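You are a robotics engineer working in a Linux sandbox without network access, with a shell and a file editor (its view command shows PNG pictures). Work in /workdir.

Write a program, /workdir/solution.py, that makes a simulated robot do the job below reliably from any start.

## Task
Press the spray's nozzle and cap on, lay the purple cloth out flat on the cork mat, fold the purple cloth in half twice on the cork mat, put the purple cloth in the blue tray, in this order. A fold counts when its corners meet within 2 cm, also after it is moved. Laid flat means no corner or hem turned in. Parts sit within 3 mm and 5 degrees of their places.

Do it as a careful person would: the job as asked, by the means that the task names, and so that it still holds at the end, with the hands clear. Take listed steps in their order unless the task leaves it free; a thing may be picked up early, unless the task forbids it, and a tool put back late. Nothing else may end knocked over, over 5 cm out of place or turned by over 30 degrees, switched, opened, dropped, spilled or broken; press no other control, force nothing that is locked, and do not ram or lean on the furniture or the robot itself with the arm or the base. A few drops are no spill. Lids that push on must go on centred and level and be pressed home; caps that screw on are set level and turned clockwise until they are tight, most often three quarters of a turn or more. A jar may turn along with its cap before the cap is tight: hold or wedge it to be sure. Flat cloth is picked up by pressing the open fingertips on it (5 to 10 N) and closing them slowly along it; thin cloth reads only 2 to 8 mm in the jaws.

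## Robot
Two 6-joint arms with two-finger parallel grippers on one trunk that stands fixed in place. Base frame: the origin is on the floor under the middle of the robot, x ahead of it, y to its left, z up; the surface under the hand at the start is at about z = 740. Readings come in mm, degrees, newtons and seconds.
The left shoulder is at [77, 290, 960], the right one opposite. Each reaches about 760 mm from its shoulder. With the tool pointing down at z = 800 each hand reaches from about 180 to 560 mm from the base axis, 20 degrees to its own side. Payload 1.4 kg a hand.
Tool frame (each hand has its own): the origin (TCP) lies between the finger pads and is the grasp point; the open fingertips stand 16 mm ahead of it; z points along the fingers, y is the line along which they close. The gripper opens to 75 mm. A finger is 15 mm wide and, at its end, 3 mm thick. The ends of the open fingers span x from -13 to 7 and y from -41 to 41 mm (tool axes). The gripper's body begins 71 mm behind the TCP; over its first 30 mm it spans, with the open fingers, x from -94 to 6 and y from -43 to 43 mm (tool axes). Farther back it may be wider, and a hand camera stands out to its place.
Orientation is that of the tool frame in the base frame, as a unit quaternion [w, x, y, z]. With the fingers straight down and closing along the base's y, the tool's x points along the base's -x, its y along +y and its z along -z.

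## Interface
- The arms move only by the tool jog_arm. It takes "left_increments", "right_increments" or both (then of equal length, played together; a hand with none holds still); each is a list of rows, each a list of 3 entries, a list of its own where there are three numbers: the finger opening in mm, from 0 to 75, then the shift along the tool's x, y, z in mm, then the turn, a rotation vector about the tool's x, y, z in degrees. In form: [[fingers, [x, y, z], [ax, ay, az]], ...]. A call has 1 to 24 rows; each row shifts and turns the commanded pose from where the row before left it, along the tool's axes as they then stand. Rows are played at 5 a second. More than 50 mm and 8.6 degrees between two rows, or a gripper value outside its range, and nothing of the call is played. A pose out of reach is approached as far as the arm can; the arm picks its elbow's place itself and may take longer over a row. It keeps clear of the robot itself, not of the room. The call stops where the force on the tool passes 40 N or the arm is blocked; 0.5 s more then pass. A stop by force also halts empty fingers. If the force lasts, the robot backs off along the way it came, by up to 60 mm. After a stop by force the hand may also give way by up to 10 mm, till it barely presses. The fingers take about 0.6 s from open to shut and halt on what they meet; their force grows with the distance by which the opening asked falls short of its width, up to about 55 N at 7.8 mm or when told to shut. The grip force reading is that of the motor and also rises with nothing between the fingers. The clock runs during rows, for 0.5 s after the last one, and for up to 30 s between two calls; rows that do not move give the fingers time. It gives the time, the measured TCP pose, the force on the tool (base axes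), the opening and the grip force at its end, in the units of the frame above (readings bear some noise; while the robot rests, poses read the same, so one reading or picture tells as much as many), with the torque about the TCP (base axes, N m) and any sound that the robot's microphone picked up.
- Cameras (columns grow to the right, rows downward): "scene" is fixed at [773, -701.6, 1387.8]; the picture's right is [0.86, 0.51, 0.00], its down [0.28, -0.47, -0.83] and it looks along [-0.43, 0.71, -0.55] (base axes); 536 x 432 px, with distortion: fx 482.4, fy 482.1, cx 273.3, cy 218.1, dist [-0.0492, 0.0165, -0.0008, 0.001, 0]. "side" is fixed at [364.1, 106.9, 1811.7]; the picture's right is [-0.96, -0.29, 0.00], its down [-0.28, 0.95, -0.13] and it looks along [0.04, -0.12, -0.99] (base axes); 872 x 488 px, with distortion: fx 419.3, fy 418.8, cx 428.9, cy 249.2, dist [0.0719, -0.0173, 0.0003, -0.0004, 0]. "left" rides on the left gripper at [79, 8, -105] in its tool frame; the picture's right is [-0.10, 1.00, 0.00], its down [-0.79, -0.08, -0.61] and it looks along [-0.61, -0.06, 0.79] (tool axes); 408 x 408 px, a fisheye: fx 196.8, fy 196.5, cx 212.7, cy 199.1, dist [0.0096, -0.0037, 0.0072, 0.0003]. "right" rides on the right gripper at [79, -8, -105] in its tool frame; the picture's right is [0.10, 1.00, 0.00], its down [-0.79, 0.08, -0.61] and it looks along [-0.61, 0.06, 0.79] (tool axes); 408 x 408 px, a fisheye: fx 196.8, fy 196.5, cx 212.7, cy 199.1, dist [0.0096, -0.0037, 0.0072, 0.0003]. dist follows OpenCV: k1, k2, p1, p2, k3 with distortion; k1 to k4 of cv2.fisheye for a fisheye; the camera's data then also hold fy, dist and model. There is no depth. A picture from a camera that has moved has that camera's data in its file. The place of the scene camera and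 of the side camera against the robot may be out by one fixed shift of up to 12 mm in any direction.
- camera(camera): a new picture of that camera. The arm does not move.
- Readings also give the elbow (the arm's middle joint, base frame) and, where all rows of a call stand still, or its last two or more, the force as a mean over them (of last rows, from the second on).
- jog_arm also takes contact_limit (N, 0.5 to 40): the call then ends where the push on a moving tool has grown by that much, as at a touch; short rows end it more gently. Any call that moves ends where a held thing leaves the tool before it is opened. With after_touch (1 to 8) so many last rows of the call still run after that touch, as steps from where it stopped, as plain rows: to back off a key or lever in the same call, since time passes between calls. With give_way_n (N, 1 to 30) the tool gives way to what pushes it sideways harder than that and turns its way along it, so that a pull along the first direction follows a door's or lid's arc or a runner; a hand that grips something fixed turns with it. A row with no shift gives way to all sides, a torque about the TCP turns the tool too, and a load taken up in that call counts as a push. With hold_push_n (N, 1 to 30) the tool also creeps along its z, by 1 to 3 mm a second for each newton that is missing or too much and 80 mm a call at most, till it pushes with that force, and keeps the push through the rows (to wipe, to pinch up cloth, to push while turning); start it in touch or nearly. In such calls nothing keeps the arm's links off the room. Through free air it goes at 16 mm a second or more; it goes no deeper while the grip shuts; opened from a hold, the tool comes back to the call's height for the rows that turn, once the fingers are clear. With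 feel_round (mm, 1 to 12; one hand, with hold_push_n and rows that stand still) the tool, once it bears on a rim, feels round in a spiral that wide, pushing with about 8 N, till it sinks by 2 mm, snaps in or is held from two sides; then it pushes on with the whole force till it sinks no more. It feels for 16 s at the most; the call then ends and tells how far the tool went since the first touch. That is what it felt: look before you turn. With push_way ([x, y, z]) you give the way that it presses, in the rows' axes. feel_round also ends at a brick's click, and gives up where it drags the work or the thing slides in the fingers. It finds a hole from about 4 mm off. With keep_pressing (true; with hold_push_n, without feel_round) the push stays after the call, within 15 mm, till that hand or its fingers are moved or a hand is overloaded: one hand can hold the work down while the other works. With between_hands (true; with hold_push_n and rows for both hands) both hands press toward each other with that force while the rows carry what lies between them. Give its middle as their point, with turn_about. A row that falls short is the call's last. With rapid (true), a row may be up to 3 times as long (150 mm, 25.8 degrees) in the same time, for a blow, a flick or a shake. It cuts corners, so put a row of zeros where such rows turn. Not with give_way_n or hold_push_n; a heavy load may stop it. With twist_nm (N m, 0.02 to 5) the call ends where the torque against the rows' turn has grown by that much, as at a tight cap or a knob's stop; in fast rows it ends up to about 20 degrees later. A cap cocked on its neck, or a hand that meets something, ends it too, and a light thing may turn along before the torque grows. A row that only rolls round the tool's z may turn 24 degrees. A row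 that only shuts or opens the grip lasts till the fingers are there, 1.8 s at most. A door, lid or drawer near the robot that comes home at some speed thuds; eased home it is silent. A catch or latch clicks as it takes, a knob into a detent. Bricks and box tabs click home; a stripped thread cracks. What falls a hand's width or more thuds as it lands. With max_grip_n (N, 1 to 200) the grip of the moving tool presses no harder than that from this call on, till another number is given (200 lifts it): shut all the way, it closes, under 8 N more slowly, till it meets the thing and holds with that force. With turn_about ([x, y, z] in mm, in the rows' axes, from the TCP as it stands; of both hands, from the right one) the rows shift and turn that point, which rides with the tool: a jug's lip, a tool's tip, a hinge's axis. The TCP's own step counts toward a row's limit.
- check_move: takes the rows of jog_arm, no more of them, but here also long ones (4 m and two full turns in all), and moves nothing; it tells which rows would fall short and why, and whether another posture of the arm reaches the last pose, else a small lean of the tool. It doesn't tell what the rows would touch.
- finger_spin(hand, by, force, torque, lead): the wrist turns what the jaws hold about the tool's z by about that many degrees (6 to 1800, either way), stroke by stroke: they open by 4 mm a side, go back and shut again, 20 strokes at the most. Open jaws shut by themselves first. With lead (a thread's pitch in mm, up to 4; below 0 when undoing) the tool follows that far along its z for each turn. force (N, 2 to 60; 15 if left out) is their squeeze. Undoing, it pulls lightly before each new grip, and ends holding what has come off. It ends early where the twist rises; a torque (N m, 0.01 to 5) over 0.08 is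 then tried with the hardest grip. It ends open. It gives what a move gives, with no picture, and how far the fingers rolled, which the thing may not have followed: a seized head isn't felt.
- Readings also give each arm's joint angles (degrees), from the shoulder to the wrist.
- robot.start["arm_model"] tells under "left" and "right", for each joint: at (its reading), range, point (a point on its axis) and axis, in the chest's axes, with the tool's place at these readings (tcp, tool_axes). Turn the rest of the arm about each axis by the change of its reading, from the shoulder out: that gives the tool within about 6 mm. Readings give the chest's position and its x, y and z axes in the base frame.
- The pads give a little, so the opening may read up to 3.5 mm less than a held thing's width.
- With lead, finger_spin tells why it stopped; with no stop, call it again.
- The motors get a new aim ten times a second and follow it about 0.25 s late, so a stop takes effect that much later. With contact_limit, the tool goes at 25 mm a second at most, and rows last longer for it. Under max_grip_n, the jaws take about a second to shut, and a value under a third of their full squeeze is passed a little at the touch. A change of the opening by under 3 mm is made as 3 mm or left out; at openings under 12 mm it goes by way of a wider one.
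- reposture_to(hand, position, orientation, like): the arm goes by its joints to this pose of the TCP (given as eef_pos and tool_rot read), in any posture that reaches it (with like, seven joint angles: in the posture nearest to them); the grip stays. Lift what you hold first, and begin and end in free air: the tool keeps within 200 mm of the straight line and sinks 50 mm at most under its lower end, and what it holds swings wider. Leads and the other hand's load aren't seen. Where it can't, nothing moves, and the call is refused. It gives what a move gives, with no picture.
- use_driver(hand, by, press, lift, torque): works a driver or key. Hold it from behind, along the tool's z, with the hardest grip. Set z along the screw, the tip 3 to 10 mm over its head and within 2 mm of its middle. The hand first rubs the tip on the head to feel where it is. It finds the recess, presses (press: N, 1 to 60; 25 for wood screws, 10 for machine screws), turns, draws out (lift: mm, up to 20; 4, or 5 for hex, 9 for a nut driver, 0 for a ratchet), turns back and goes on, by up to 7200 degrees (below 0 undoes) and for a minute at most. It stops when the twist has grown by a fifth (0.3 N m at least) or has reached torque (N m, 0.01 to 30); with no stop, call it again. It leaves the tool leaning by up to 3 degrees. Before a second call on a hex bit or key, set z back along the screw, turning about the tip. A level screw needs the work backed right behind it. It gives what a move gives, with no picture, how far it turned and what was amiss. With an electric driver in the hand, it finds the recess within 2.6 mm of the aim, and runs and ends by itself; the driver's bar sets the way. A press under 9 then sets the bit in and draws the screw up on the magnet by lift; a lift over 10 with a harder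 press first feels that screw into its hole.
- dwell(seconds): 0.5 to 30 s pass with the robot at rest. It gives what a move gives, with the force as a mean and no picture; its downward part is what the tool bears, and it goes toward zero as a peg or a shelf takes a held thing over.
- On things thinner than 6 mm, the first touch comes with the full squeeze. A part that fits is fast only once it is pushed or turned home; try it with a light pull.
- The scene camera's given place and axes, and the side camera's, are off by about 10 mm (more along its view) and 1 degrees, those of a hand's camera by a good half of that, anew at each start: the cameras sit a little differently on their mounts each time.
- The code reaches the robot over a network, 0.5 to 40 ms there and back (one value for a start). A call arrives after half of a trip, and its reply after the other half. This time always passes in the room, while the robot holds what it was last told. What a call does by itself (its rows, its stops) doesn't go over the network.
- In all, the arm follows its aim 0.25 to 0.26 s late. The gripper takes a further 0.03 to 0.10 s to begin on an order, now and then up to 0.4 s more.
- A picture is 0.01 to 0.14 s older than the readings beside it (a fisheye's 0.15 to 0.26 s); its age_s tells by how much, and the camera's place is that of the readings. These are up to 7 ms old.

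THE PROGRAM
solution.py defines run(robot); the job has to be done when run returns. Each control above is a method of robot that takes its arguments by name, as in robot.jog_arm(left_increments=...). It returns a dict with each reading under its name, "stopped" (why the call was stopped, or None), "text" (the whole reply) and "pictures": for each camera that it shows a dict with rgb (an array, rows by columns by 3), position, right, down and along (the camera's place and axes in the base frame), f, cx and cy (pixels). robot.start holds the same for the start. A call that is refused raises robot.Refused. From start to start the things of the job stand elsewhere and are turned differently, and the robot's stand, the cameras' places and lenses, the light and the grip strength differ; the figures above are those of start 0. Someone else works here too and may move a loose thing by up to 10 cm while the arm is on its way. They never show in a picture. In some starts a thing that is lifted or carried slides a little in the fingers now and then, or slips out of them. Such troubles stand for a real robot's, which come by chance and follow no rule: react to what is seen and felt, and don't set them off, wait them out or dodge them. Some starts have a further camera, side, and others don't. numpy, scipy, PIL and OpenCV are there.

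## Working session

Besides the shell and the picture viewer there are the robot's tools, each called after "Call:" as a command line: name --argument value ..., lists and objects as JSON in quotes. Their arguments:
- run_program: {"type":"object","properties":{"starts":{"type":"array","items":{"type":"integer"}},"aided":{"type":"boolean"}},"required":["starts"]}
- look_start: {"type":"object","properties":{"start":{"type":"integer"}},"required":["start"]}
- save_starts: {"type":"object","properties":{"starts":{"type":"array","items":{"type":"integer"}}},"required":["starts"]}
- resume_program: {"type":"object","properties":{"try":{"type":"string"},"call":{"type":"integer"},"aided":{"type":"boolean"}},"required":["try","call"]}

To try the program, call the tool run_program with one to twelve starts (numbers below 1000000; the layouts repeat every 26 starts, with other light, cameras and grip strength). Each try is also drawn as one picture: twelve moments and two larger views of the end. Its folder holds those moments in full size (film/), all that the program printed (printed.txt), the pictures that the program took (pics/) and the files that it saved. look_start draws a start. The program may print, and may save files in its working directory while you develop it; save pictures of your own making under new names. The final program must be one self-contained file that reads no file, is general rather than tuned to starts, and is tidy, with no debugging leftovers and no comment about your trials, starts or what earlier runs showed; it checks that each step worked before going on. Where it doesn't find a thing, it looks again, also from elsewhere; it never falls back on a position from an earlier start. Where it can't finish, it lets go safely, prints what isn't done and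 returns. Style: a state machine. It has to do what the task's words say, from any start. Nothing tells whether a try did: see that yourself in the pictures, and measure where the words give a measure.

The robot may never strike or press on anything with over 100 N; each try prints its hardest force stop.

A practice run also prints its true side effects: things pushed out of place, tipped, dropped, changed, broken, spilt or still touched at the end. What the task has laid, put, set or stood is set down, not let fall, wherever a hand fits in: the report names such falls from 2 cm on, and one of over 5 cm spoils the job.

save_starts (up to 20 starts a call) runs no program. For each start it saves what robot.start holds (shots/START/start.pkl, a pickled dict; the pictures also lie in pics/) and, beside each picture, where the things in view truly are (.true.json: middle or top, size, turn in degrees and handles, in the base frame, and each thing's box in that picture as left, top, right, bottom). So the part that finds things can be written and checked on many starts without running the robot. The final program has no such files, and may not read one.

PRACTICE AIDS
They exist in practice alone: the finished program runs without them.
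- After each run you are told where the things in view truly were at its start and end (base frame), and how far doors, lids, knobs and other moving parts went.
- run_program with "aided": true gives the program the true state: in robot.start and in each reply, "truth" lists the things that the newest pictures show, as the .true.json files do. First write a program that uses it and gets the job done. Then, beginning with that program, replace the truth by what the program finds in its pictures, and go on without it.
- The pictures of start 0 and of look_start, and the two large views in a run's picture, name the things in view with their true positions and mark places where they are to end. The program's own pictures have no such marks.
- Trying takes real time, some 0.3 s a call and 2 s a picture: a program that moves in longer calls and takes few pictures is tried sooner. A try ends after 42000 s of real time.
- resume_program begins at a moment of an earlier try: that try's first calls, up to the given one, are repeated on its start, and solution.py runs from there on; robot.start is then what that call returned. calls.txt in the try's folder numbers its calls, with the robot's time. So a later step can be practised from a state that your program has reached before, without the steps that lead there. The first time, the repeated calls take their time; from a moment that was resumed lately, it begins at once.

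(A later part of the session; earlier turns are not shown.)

```bash
cd /workdir && awk '/STATE take_end/{p=1} p{print} /STATE (stow|open_sq|press)/{p=0}' runs/141_start64/dev.txt | cut -c1-200 | head -24; grep -n "def held" -A22 src/exp_fold3.py | cut -c1-260 | head -50
```

```text
[271] STATE take_end 439.0
[271]    corner [0,0] 1:[-3,1,12] 2:[4,8,10]
[275]    hover right (-7, 38) 0.0
[275]    corner [0,1] 0:[4,0,8] 3:[8,19,13]
[279]    rake [('r', 21.0, (-7, 38), '[-1,5,0]', 2.7, 4)]
[281]     taken r w2.4 (-8, 39, 0) 0:[-3,-15,10] 3:[-2,15,11]
[286]     far r w2.4 (-9, 39, 0) 1:[1,0,12] 2:[10,-1,7]
[286]    under 0.0 0.58
[287]     lifted r w2.4 (-9, 39, 0) 0:[-2,-16,9] 3:[-3,15,10]
[287] STATE fold_second 458.2
[287]    lean 10.0
[290]     arc w2.4 1 0:[-1,-16,3] 1:[15,-17,-6] 2:[5,-20,-10] 3:[1,12,12] | 0:[17,0,20] 1:[1,-1,11] 2:[11,-4,7] 3:[16,28,29]
[292]     down r w2.4 (-11, 24, 10) 0:[19,-2,18] 1:[-1,-1,9] 2:[12,-5,6] 3:[17,26,27]
[295]     laid r w18.0 (-7, 25, 0) 0:[-2,6,12] 1:[-2,-1,7] 2:[11,-6,3] 3:[-17,34,16]
[295]    GOAL2 [[490.37, 131.44, -0.13, -0.99, -0.99, 0.13], [453.71, -154.82, 0.13, 0.99, -0.99, 0.13]]
[295] STATE check_second 471.6
[300]    QUAD fold2 area 0.24 sides [147.3 151.8 153.1 136.1] gaps [ 2.8 11.7  8.1  6.3] wob 7.9
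[300]    TRUE fold2 0.25 top 784.0 sides [ 9. 14. 50. 33.] z [12.  7.  3. 16.]
[300]    MISS2 fold2 max 50 first ['[30,12,-4]', '[-6,-12,4]'] second ['[7,-1,-5]', '[43,23,-13]']
[303]    closeup fold2 -149 88 160
[303]    APART [47,48]
[304]     PILE measured top 41 DAB-C [-7,1,5] [-37,-11,9] [6,12,-4] C [455,-157,750] max 50
[304] PRINT the second fold's corners do not meet: laying it out again
[304] STATE open_square 480.6
14:def held(tag, holds):
15-    if MATTRUE[0] is None: return log('   ',tag,*[ytl(a.axes) for a in holds],round(gap(*[balls(a,*a.pose) for a in W[0].rig.arms])) if W[0] else '')
16-    W[0].rig.look('scene').tag = tag
17-    log('   ', tag, *[f'{a.side[0]} w{a.width} {ytl(a.axes)} ' + at_corner(h, tip_of(a.pose)) for a, h in holds.items()])
18-def both(tag, arm, hold, goal, wish):
19-    miss=int(angle_between(arm.axes,wish))
20-    if MATTRUE[0] is None: return log('   ',tag,ytl(arm.axes),miss)
21-    W[0].rig.look('scene').tag = tag
22-    log('   ', tag, f'w{arm.width}', miss, at_corner(hold, tip_of(arm.pose)), '|', at_corner(goal))
23-
24-def draw(what,*a):
25-    if not globals().get('DRAW'): return
26-    v={k:random.choice(o) for k,o in DRAW.get(what,{}).items()}
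27-    if v: PAR.update(v); log('DRAW',what,v)
28-PAR.update(dips=(1.3,2.4),pushes=(7.,10.),far=430.,overs=(6.,-4.),in3=26.,g3=40.,lean3=0.,fall3=(20.,0.),h3=[22,26,32,42,52,58,58,58],prof3=((110.,58.),(58.,50.),(22.,30.),(0.,14.)),hx=11.,lean1=15.,pre=20.,depth1=21.,depth2=20.,fall2=(20.,30.),
29-  arc2=[[(20,65,.98,-5,5,-5),(45,90,.98,-20,10,-10)],[(70,75,.98,-35,15,-15),(90,58,.98,-45,20,-15)],[(110,50,.98,-45,25,-15)],[(130,46,.98,-35,30,-15)],[(150,42,.98,-22,35,-15)],[(168,32,.99,-8,40,-15),(180,14,1.,0,40,-15)]])
30-def stack(tag,arm):
31-    if MATTRUE[0] is None: return log('   ',tag,ytl(arm.axes))
32-    W[0].rig.look('scene').tag=tag; C=tc(); (a,b),(c,d)=LAST['prs']; C=C[[a,b,d,c]]
33-    log('   ',tag,f'w{arm.width}',ytl(arm.axes),'grip',ints(C[3]-tip_of(arm.pose)),'DAB-C',*[ints(p-C[3]) for p in C[:3]],'max',int(norm(C[:,None]-C).max()))
34-
35-PAR.update(how3='stroke',more2=2.,fine=(20.,36.),overs=(6.,2.))
36-def closeups(q,tag):
```

```bash
cd /workdir; ls; wc -l src/*.py
```

```text
__pycache__
fallback.py
final.py
pics
runs
shots
solution.py
src
start0
tools
view
   191 src/arm.py
    42 src/arm0.py
   188 src/arm_ctx20.py
   223 src/calib.py
   330 src/cloth.py
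   289 src/cloth_ctx15.py
   325 src/cloth_ctx20.py
   130 src/clothsee.py
   100 src/dev.py
    14 src/dev0.py
    87 src/exp_base.py
   136 src/exp_classic.py
    66 src/exp_corner.py
    27 src/exp_damage.py
    43 src/exp_diag.py
    31 src/exp_diag2.py
    87 src/exp_diag3.py
    11 src/exp_edge.py
    42 src/exp_fold.py
   104 src/exp_fold2.py
   138 src/exp_fold3.py
    31 src/exp_fold4.py
    15 src/exp_fold5.py
    42 src/exp_job.py
    57 src/exp_lift2.py
     7 src/exp_low.py
    25 src/exp_mirror.py
    47 src/exp_mount.py
   124 src/exp_old2.py
    27 src/exp_prim.py
    43 src/exp_rake.py
    26 src/exp_rel.py
    38 src/exp_scoop.py
     7 src/exp_spray.py
    35 src/exp_sq.py
    65 src/exp_tow.py
    16 src/exp_two.py
    21 src/exp_watch.py
   286 src/fold.py
   176 src/fold_crease.py
   228 src/fold_ctx10.py
   305 src/fold_ctx15.py
   301 src/fold_ctx16.py
   286 src/fold_ctx18.py
   297 src/fold_ctx19.py
   281 src/fold_ctx20.py
   309 src/fold_ctx21.py
   294 src/fold_ctx22.py
   282 src/fold_ctx25.py
   283 src/fold_ctx26.py
   176 src/fold_old.py
   208 src/fold_slay.py
   242 src/fold_twohand.py
   360 src/job.py
   301 src/job_crease.py
   302 src/job_ctx10.py
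   320 src/job_ctx15.py
   327 src/job_ctx16.py
   324 src/job_ctx18.py
   326 src/job_ctx19.py
   327 src/job_ctx20.py
   328 src/job_ctx21.py
   327 src/job_ctx22.py
   326 src/job_ctx25.py
   352 src/job_ctx26.py
   302 src/job_old.py
   302 src/job_slay.py
   140 src/kin.py
    27 src/main.py
   183 src/parts.py
   101 src/pile.py
   184 src/plan.py
   162 src/plan_ctx20.py
   142 src/slay.py
   262 src/spray.py
   262 src/spray_ctx20.py
    70 src/view.py
 13241 total
```

```bash
cd /workdir; cat src/job.py src/main.py
```

```text
# ---------------------------------------------------------------- the job

class Job:
    """The state machine. Each state does one step, checks it and returns the next state."""

    # Places over the mat's middle (x, y outward, z) and postures (yaw, tilt, lean) from which a hand sees the mat.
    SIGHTS = [(-80, 250, 250, -20, 0, 0), (-20, 150, 200, -60, 15, 0), (40, 130, 185, 20, 25, 10), (-60, 110, 130, -90, -15, 10),
              (-60, 120, 230, 40, -10, -15), (60, 200, 220, -30, 35, 0), (-110, 170, 185, -30, 10, -20)]
    # Places (x, y from the mat's middle) and postures (yaw, tilt) from which the right hand sees the spray's parts.
    LOOKOUTS = [(-150, -230, -15, 0), (-40, -330, 35, 20), (0, -150, -45, 20), (60, -200, -10, 35), (-100, -100, 0, 10),
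                (-100, -380, 60, -5), (-140, -140, -70, -15)]

    def __init__(self, robot):
        self.rig = Rig(robot)
        self.left, self.right = self.rig.arms
        self.loose = [Nozzle, Cap]
        self.bottle = self.part = self.seen = self.hold = self.goal = self.pile = self.bearing = None
        self.apart, self.pressed = np.inf, False
        self.held_last, self.areas = [], []
        self.visits, self.failed, self.recheck = {}, [], self.locate_tray

    def count(self, name, most):
        """Count one more go at something, and give up if there have been too many."""
        self.visits[name] = self.visits.get(name, 0) + 1
        if self.visits[name] > most:
            raise GiveUp(f"{name} did not work in {most} goes")
        return self.visits[name]

    def calibrate(self):
        """Find the mat, and fit both arms' models and the fixed cameras to it."""
        rig = self.rig
        self.count("finding the mat", 3)
        rig.mat = Mat.find([View(rig.picture(name)) for name in rig.fixed])
        if rig.mat is None:
            raise Failed("the mat is not to be seen")
        middle = vec(np.clip(rig.mat.centre[0], 420.0, 470.0), *rig.mat.centre[1:])
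        glide(rig, {arm: home(arm) for arm in rig.arms}, {arm: [OPEN] for arm in rig.arms})
        for arm in rig.arms:
            side = arm.kin.sign
            for x, y, z, yaw, tilt, lean in self.SIGHTS:
                pose = middle + vec(x, side * y, z), tool_axes(side * yaw, tilt, side * lean)
                if arm.margin(*pose) > 2.0:
                    glide(rig, {arm: pose})
                    arm.look()
            glide(rig, {arm: home(arm)})
            if len(arm.model.poses) < 4:
                raise Failed(f"the {arm.side} hand's camera does not show the mat")
        return self.find_parts

    def find_parts(self):
        """Look over the bench for the bottle and the loose parts."""
        rig, arm, kind = self.rig, self.right, self.loose[0]
        self.count(f"putting the {kind.name} on", 16)
        views = [rig.look("scene")]
        views = views if rig.fixed["scene"] is not None else []
        wanted = [each for each in (Cap, Bottle, Nozzle) if each in self.loose + [Bottle] and not isinstance(arm.held, each)]
        rig.posts = {}
        for x, y, yaw, tilt in self.LOOKOUTS:
            pose = vec(max(min(rig.mat.centre[0], 500.0) + x, 290.0), rig.mat.centre[1] + y, 985.0), tool_axes(yaw, tilt)
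            if strain(arm, *pose) < 1000.0:
                glide(rig, {arm: pose}, None if arm.held else {arm: [OPEN]})
                views.append(arm.look())
            if len(views) > 3:
                found = {}
                for each in wanted:
                    found[each] = each.find(views, rig.mat, [part for part in found.values() if part])
                if all(found.values()):
                    break
        st('found', 'bottle', 'nozzle', 'cap')
        rig.posts = {part.name: part.post for part in found.values() if part}
        if found[Bottle] is None:
            raise Failed("the bottle is not to be seen standing on the bench")
        self.bottle, self.part = found[Bottle], found.get(kind)
        self.bottle.orient(views)
        return self.push_part if arm.held else self.inspect_part if self.part else self.check_part

    def inspect_part(self):
        """See from close by how the part rests. If neither end of a lying part shows, one will once it is stood up."""
        arm, part, views = self.right, self.part, []
        out = outward(arm, part.centre)
        for turn in (-35.0, 35.0, None, 90.0, -90.0):
            turn = wrap(2.0 * (heading(self.part.axis) - out)) / 2.0 if turn is None else turn
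            views.append(peek(arm, part.centre, out + turn))
            if len(views) > 1:
                self.part = type(part).rested(views, self.rig.mat, part.centre, (3.5, 1.5, 0.5, 0.2))
                log('   inspect', self.part.centre, self.part.axis, [round(self.part.agreement(view), 2) for view in views])
                st('seen', part.name)
                if max(self.part.agreement(view) for view in views[-2:]) < 0.6:
                    raise Failed(f"the {part.name} is not where it was seen")
                if self.part.orient(views):
                    break
        self.rig.posts[part.name] = self.part.post
        return self.take_part if self.part.axis[2] < -0.7 else self.turn_part

    def turn_part(self):
        self.count(f"standing the {self.part.name} up", 16)
        self.part = turn_over(self.right, self.part)
        return self.inspect_part

    def take_part(self):
        """Pick the standing part up with a tilt of the hand that also suits the push."""
        arm, part = self.right, self.part
        picks = grasp_poses(arm, part, FINE)[1] + 0.1 * np.abs(wrap(FINE_YAWS - outward(arm, part.centre)))
        puts = pressing_costs(arm, self.bottle, part.seat + part.hold, FINE)
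        costs = picks + puts.reshape(-1, 72).min(1).repeat(72) + np.abs(FINE_TILTS - 10.0)
        log('   take', yt(FINE[costs.argmin()]), costs.min(), picks[costs.argmin()])
        awkward = costs.min() > puts.min() + 100.0 or FINE_TILTS[costs.argmin()] > max(FINE_TILTS[puts.argmin()], 10.0) + 6.0
        if awkward and norm(part.centre - free_spot(self.rig, part)) > 80.0:
            self.count(f"fetching the {part.name}", 8)
            grasp(arm, part, FINE[(picks + np.abs(FINE_TILTS - 10.0)).argmin()])
            self.part = type(part)(put_aside(arm) + UP * part.height)
            return self.inspect_part
        grasp(arm, part, FINE[costs.argmin()])
        return self.push_part

    def push_part(self):
        if not push_on(self.right, self.bottle):
            put_aside(self.right)
            raise Failed("the part did not go on the bottle")
        let_go(self.right)
        return self.check_part

    def check_part(self):
        """Measure how high the part sits on the bottle."""
        arm, bottle, kind = self.right, self.bottle, self.loose[0]
        views = [peek(arm, bottle.foot + UP * 80.0, outward(arm, bottle.centre) + turn) for turn in (55.0, -55.0)]
        bottle.fit(views, (3.0, 1.0, 0.3, 0.1))
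        self.rig.posts["bottle"] = bottle.post
        seat = bottle.foot + UP * (kind.seat + kind.length / 2)
        part = kind(seat + UP * 8.0, -UP).fit(views, (3.5, 1.0, 0.3, 0.1), [UP])
        proud = part.centre[2] - seat[2]
        log('RESULT', kind.name, part.centre - seat, [round(each.agreement(view), 2) for view in views for each in (part, bottle)])
        st('end', kind.name, 'bottle')
        if max(part.agreement(view) for view in views) < 0.45:
            raise Failed(f"the {kind.name} is not on the bottle")
        if proud > 1.8 and self.count(f"pressing the {kind.name} home", 99) <= 3:
            press_home(arm, bottle, kind)
            return self.check_part
        if proud > 3.0:
            raise GiveUp(f"the {kind.name} sits {proud:.0f} mm too high")
        self.loose.pop(0)
        return self.find_parts if self.loose else self.locate_tray

    def locate_tray(self):
        self.count("finding the tray", 4)
        self.rig.tray = find_tray(self.rig)
        return self.look_at_cloth

    def shun_bottle(self, margin):
        place, radius, top = self.bottle.post
        self.rig.posts = {"bottle": (place, radius + margin, top + margin / 2.0 - Cap.length),
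                          "cap": (place, Cap.radius + margin, top + margin / 2.0)}

    def on_mat(self, points, margin=18.0):
        return (np.abs(self.rig.mat.local(points)) < MAT_HALF + margin).all()

    def near_holds(self, quad):
        return {arm: Hold.on(quad, along(0.0), along(-90.0 * arm.kin.sign), PAR['depth1']) for arm in self.rig.arms}

    def look_at_cloth(self):
        """Tell from the cloth's outline whether it lies flat on the mat, or else how to open it further."""
        if self.rig.reply["t"] > PAR['patience'] + 700.0:
            raise GiveUp("the time is used up")
        self.recheck = self.look_at_cloth
        self.shun_bottle(22.0)
        seen = self.seen = survey(self.rig)
        quad = Quad(seen)
        show(seen, quad, 'look')
        leeway = min(sum(area > 0.9 for area in self.areas), 4)
        straight = quad.sides.min() > SIDE - 20.0 - leeway and max(quad.gaps.max(), quad.wobble) < 15.5 + 1.5 * leeway
        if straight and seen.area > 0.928 - 0.002 * leeway and self.on_mat(quad.corners, 6.0) and rake_postures(self.near_holds(quad))[2] < 1000.0:
            self.held_last, self.areas = [], []
            return self.fold_first
        self.areas.append(seen.area)
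        stuck = len(self.areas) > 10 or len(self.areas) > 4 and max(self.areas[-4:]) < min(max(self.areas[:-4]) + 0.03, 0.88)
        away = np.abs(self.rig.mat.local(seen.centre)).max() > 170.0
        return self.fetch_cloth if stuck or away else self.spread_cloth

    def fetch_cloth(self):
        """Bring the cloth to the mat with one hand, which also shakes its folds out."""
        self.held_last, self.areas = [], []
        fetch(self.rig, self.seen, sorted(self.seen.corners, key=lambda corner: norm(corner.point - self.rig.mat.centre) + corner.angle))
        return self.look_at_cloth

    def spread_cloth(self):
        """Spread the cloth from two corners. While it stays doubled, pinch farther in, which takes the upper layer alone."""
        doubled = len(self.areas) > 1 and self.areas[-1] < min(self.areas[-2] + 0.05, 0.72)
        draw('spread')
        if doubled:
            return self.spread_from(self.seen.corners, 46.0, 44.0)
        return self.spread_from(self.seen.corners, *((20.0, 36.0) if self.seen.area > 0.66 else (26.0, 44.0)), self.seen.area > PAR['rakefrom'])

    def spread_from(self, corners, depth, opening, by_edges=False):
        rig = self.rig
        across = sum(area > 0.8 for area in self.areas) in (3, 6)
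        grips = choose_grips(rig, self.seen, corners, self.held_last, depth, by_edges, across)
        if grips is None:
            return self.fetch_cloth
        unlike, tips, postures, holds = grips
        mark(tips, unlike, holds)
        self.held_last = list(tips.values())
        if holds:
            self.held_last = spread_by_edges(rig, self.seen, holds)
        else:
            self.held_last = spread_by_pinches(rig, self.seen, tips, postures, opening)
        return self.look_at_cloth

    def fold_first(self):
        """Fold the near edge onto the far one, and leave the strip at the near side of the mat."""
        rig, quad = self.rig, Quad(self.seen)
        before(); draw('fold1')
        self.shun_bottle(8.0)
        holds = self.near_holds(quad)
        take(rig, self.seen, holds)
        goals = {arm: Hold.on(quad, along(180.0), hold.side, hold.depth) for arm, hold in holds.items()}
        fold_away(rig, holds, goals, max(quad.corners[:, 0].max() - strip_edge(rig), 0.0))
        log('   GOALS', [np.r_[g.corner[:2], g.way[:2], g.side[:2]].round(2).tolist() for g in goals.values()])
        return self.check_first

    def check_first(self):
        """Where one half juts out beyond the other, the outline is wider or longer than half the cloth."""
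        self.recheck = self.check_first
        self.seen = survey(self.rig)
        quad = Quad(self.seen)
        show(self.seen, quad, 'fold1')
        short, long = np.sort(quad.sides).reshape(2, 2)
        if not (self.on_mat(quad.corners) and 141.0 < short[0] and short[1] < PAR["short"] and SIDE - 17.0 < long[0] and long[1] < SIDE + PAR['long']):
            return self.start_over("the first fold's corners do not meet", self.open_strip)
        for bearing, limit in ((-45.0, PAR['meet1']), (45.0, PAR['meet1'] + 8.0)):
            found = pile_at(self.rig, quad, bearing)
            log('   APART1', bearing, round(found.spread))
            if found.spread > limit + self.leniency:
                return self.start_over("the first fold's corners do not meet", self.open_strip)
        return self.take_end

    def open_strip(self):
        """Spread the once folded cloth from the corners of its upper half."""
        return self.spread_from([corner for corner in self.seen.corners if corner.point[0] > self.seen.centre[0]], 36.0, 44.0)

    def open_square(self):
        """Shake the twice folded cloth out from the loose corner of its top layer."""
        loose = along(-45.0 if self.on_mat(self.seen.centre) else -110.0)
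        fetch(self.rig, self.seen, sorted(self.seen.corners, key=lambda corner: -corner.point @ loose), 42.0)
        return self.look_at_cloth

    def take_end(self):
        """Take the strip's left end by its loose corners."""
        self.count("taking the folded cloth's end", 60)
        draw('fold2')
        self.hold, self.goal = (Hold.on(Quad(self.seen), along(way), along(180.0), depth, PAR['inset2']) for way, depth in ((-90.0, PAR['depth2']), (90.0, 22.0)))
        self.goal.sight(self.seen.views)
        take_pair(self.rig, self.seen, self.hold)
        return self.fold_second

    def fold_second(self):
        """Fold the strip's left end onto its right one."""
        fold_across(self.rig, self.hold, self.goal)
        self.pressed = False
        log('   GOAL2', [np.r_[g.corner[:2], g.way[:2], g.side[:2]].round(2).tolist() for g in (self.hold, self.goal)])
        return self.check_second

    def measure(self, bearing):
        """Measure how far apart the four corners lie, which point to a bearing."""
        quad = Quad(self.seen)
        self.pile, self.apart = None, np.inf
        if 125.0 < quad.sides.min() and quad.sides.max() < PAR['quarter']:
            self.pile = pile_at(self.rig, quad, bearing)
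            self.apart = self.pile.apart
        log('   APART', ints([self.pile.spread, self.apart]) if self.pile else None); pile('measured')

    @property
    def leniency(self):
        """How much is added to the limits for a fold. They begin well inside 2 cm, and widen as the time runs out."""
        return np.interp(self.rig.reply["t"] / PAR['patience'], (0.2, 0.6, 0.9, 1.0), (0.0, 2.5, 7.0, 20.0))

    def good_enough(self):
        return self.apart < PAR['meet'] + self.leniency

    def check_second(self):
        self.recheck = self.check_second
        self.seen = survey(self.rig)
        show(self.seen, Quad(self.seen), 'fold2')
        self.measure(-45.0)
        if self.on_mat(self.seen.points) and self.good_enough():
            return self.stow_cloth
        if self.pile and self.pile.spread < PAR['nearly'] and not self.pressed:
            return self.press_corners
        return self.start_over("the second fold's corners do not meet", self.open_square)

    def press_corners(self):
        self.pressed = True
        draw('press')
        press_down(self.rig, self.pile)
        return self.check_second

    def stow_cloth(self):
        rig = self.rig
        self.count("putting the cloth in the tray", 20)
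        rig.tray = find_tray(rig)
        draw('stow')
        way = take_apex(rig, self.seen, self.left)
        self.recheck = self.look_at_cloth
        self.bearing = tow(rig, self.left, way)
        return self.check_tray

    def check_tray(self):
        """See that the cloth lies inside the tray and is still folded."""
        rig = self.rig
        self.recheck = self.check_tray
        views = list(over_tray(rig, [(30.0, 230.0, 25.0), (20.0, 370.0, -10.0)]))
        seen = outline_in(views, self.seen.plan, Tray.FLOOR + 3.0)
        if seen is None:
            return self.start_over("the cloth is not in the tray", self.look_at_cloth)
        self.seen = seen
        show(seen, Quad(seen), 'tray'); log('   inside', np.abs(rig.tray.local(seen.points)).max(0), ints(rig.tray.local(Quad(seen).corners)), round(self.bearing))
        self.measure(self.bearing)
        if np.abs(rig.tray.local(seen.points)).max() < Tray.HALF + 8.0 and self.good_enough():
            return self.finish
        return self.start_over("the cloth does not lie folded in the tray", self.open_square)

    def start_over(self, reason, state):
        print(f"{reason}: laying it out again")
        self.held_last, self.areas, self.recheck = [], [], self.look_at_cloth
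        return state

    def finish(self):
        glide(self.rig, {arm: home(arm) for arm in self.rig.arms})
        if self.apart < 20.0:
            print("The nozzle and the cap are on, and the cloth lies in the tray, folded twice.")
        else:
            print("Not done: the cloth lies folded in the tray, but its corners were not seen to meet within 2 cm.")

    def recover(self):
        """Get the hands clear after a step that did not work, and start again from what is to be seen."""
        rig = self.rig
        if rig.mat is None:
            return self.calibrate
        if not self.loose:
            self.put_cloth_down()
        for arm in rig.arms:
            if arm.held is None and arm.width < 30.0:
                arm.fingers(arm.width + 20.0, 3)
            if arm.point[2] < 940.0:
                arm.move(at_height(arm.point, min(arm.point[2] + 100.0, 950.0)), arm.axes, step=15.0)
        if rig.tray and self.failed[-3:] == [self.recheck] * 3:
            self.failed, self.recheck = [], self.look_at_cloth
        return self.find_parts if self.loose else self.recheck

    def put_cloth_down(self):
        """Lay down a cloth that is still held."""
        arms = holding(self.rig)
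        if len(arms) == 2:
            self.rig.play({arm: path(arm.aimed, tip_pose(at_height(tip_of(arm.aimed), MAT_Z + 25.0), arm.aimed[1]), 20.0) for arm in arms})
            release(self.rig, arms)
        elif arms:
            other = self.left if arms[0] is self.right else self.right
            glide(self.rig, {other: home(other)}, {other: [OPEN]})
            drape(self.rig, arms[0])

    def stand_down(self, reason):
        """Let go of everything safely and tell what is left undone."""
        try:
            if self.right.held is not None:
                put_aside(self.right)
            self.recover()
        except (Failed, self.rig.robot.Refused) as trouble:
            print(f"The hands could not be got clear: {trouble}")
        undone = [f"the {kind.name} is not on" for kind in self.loose] + ["the cloth does not lie folded twice in the tray"]
        print(f"Not done: {', '.join(undone)} ({reason}).")


def run(robot):
    job = Job(robot)
    state = job.calibrate
    try:
        while state is not None:
            try:
                state = state()
            except (Failed, robot.Refused) as trouble:
                print(f"{state.__name__}: {trouble}")
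                job.count("recovering", 150)
                job.failed.append(state)
                state = job.recover
    except GiveUp as reason:
        job.stand_down(reason)
```

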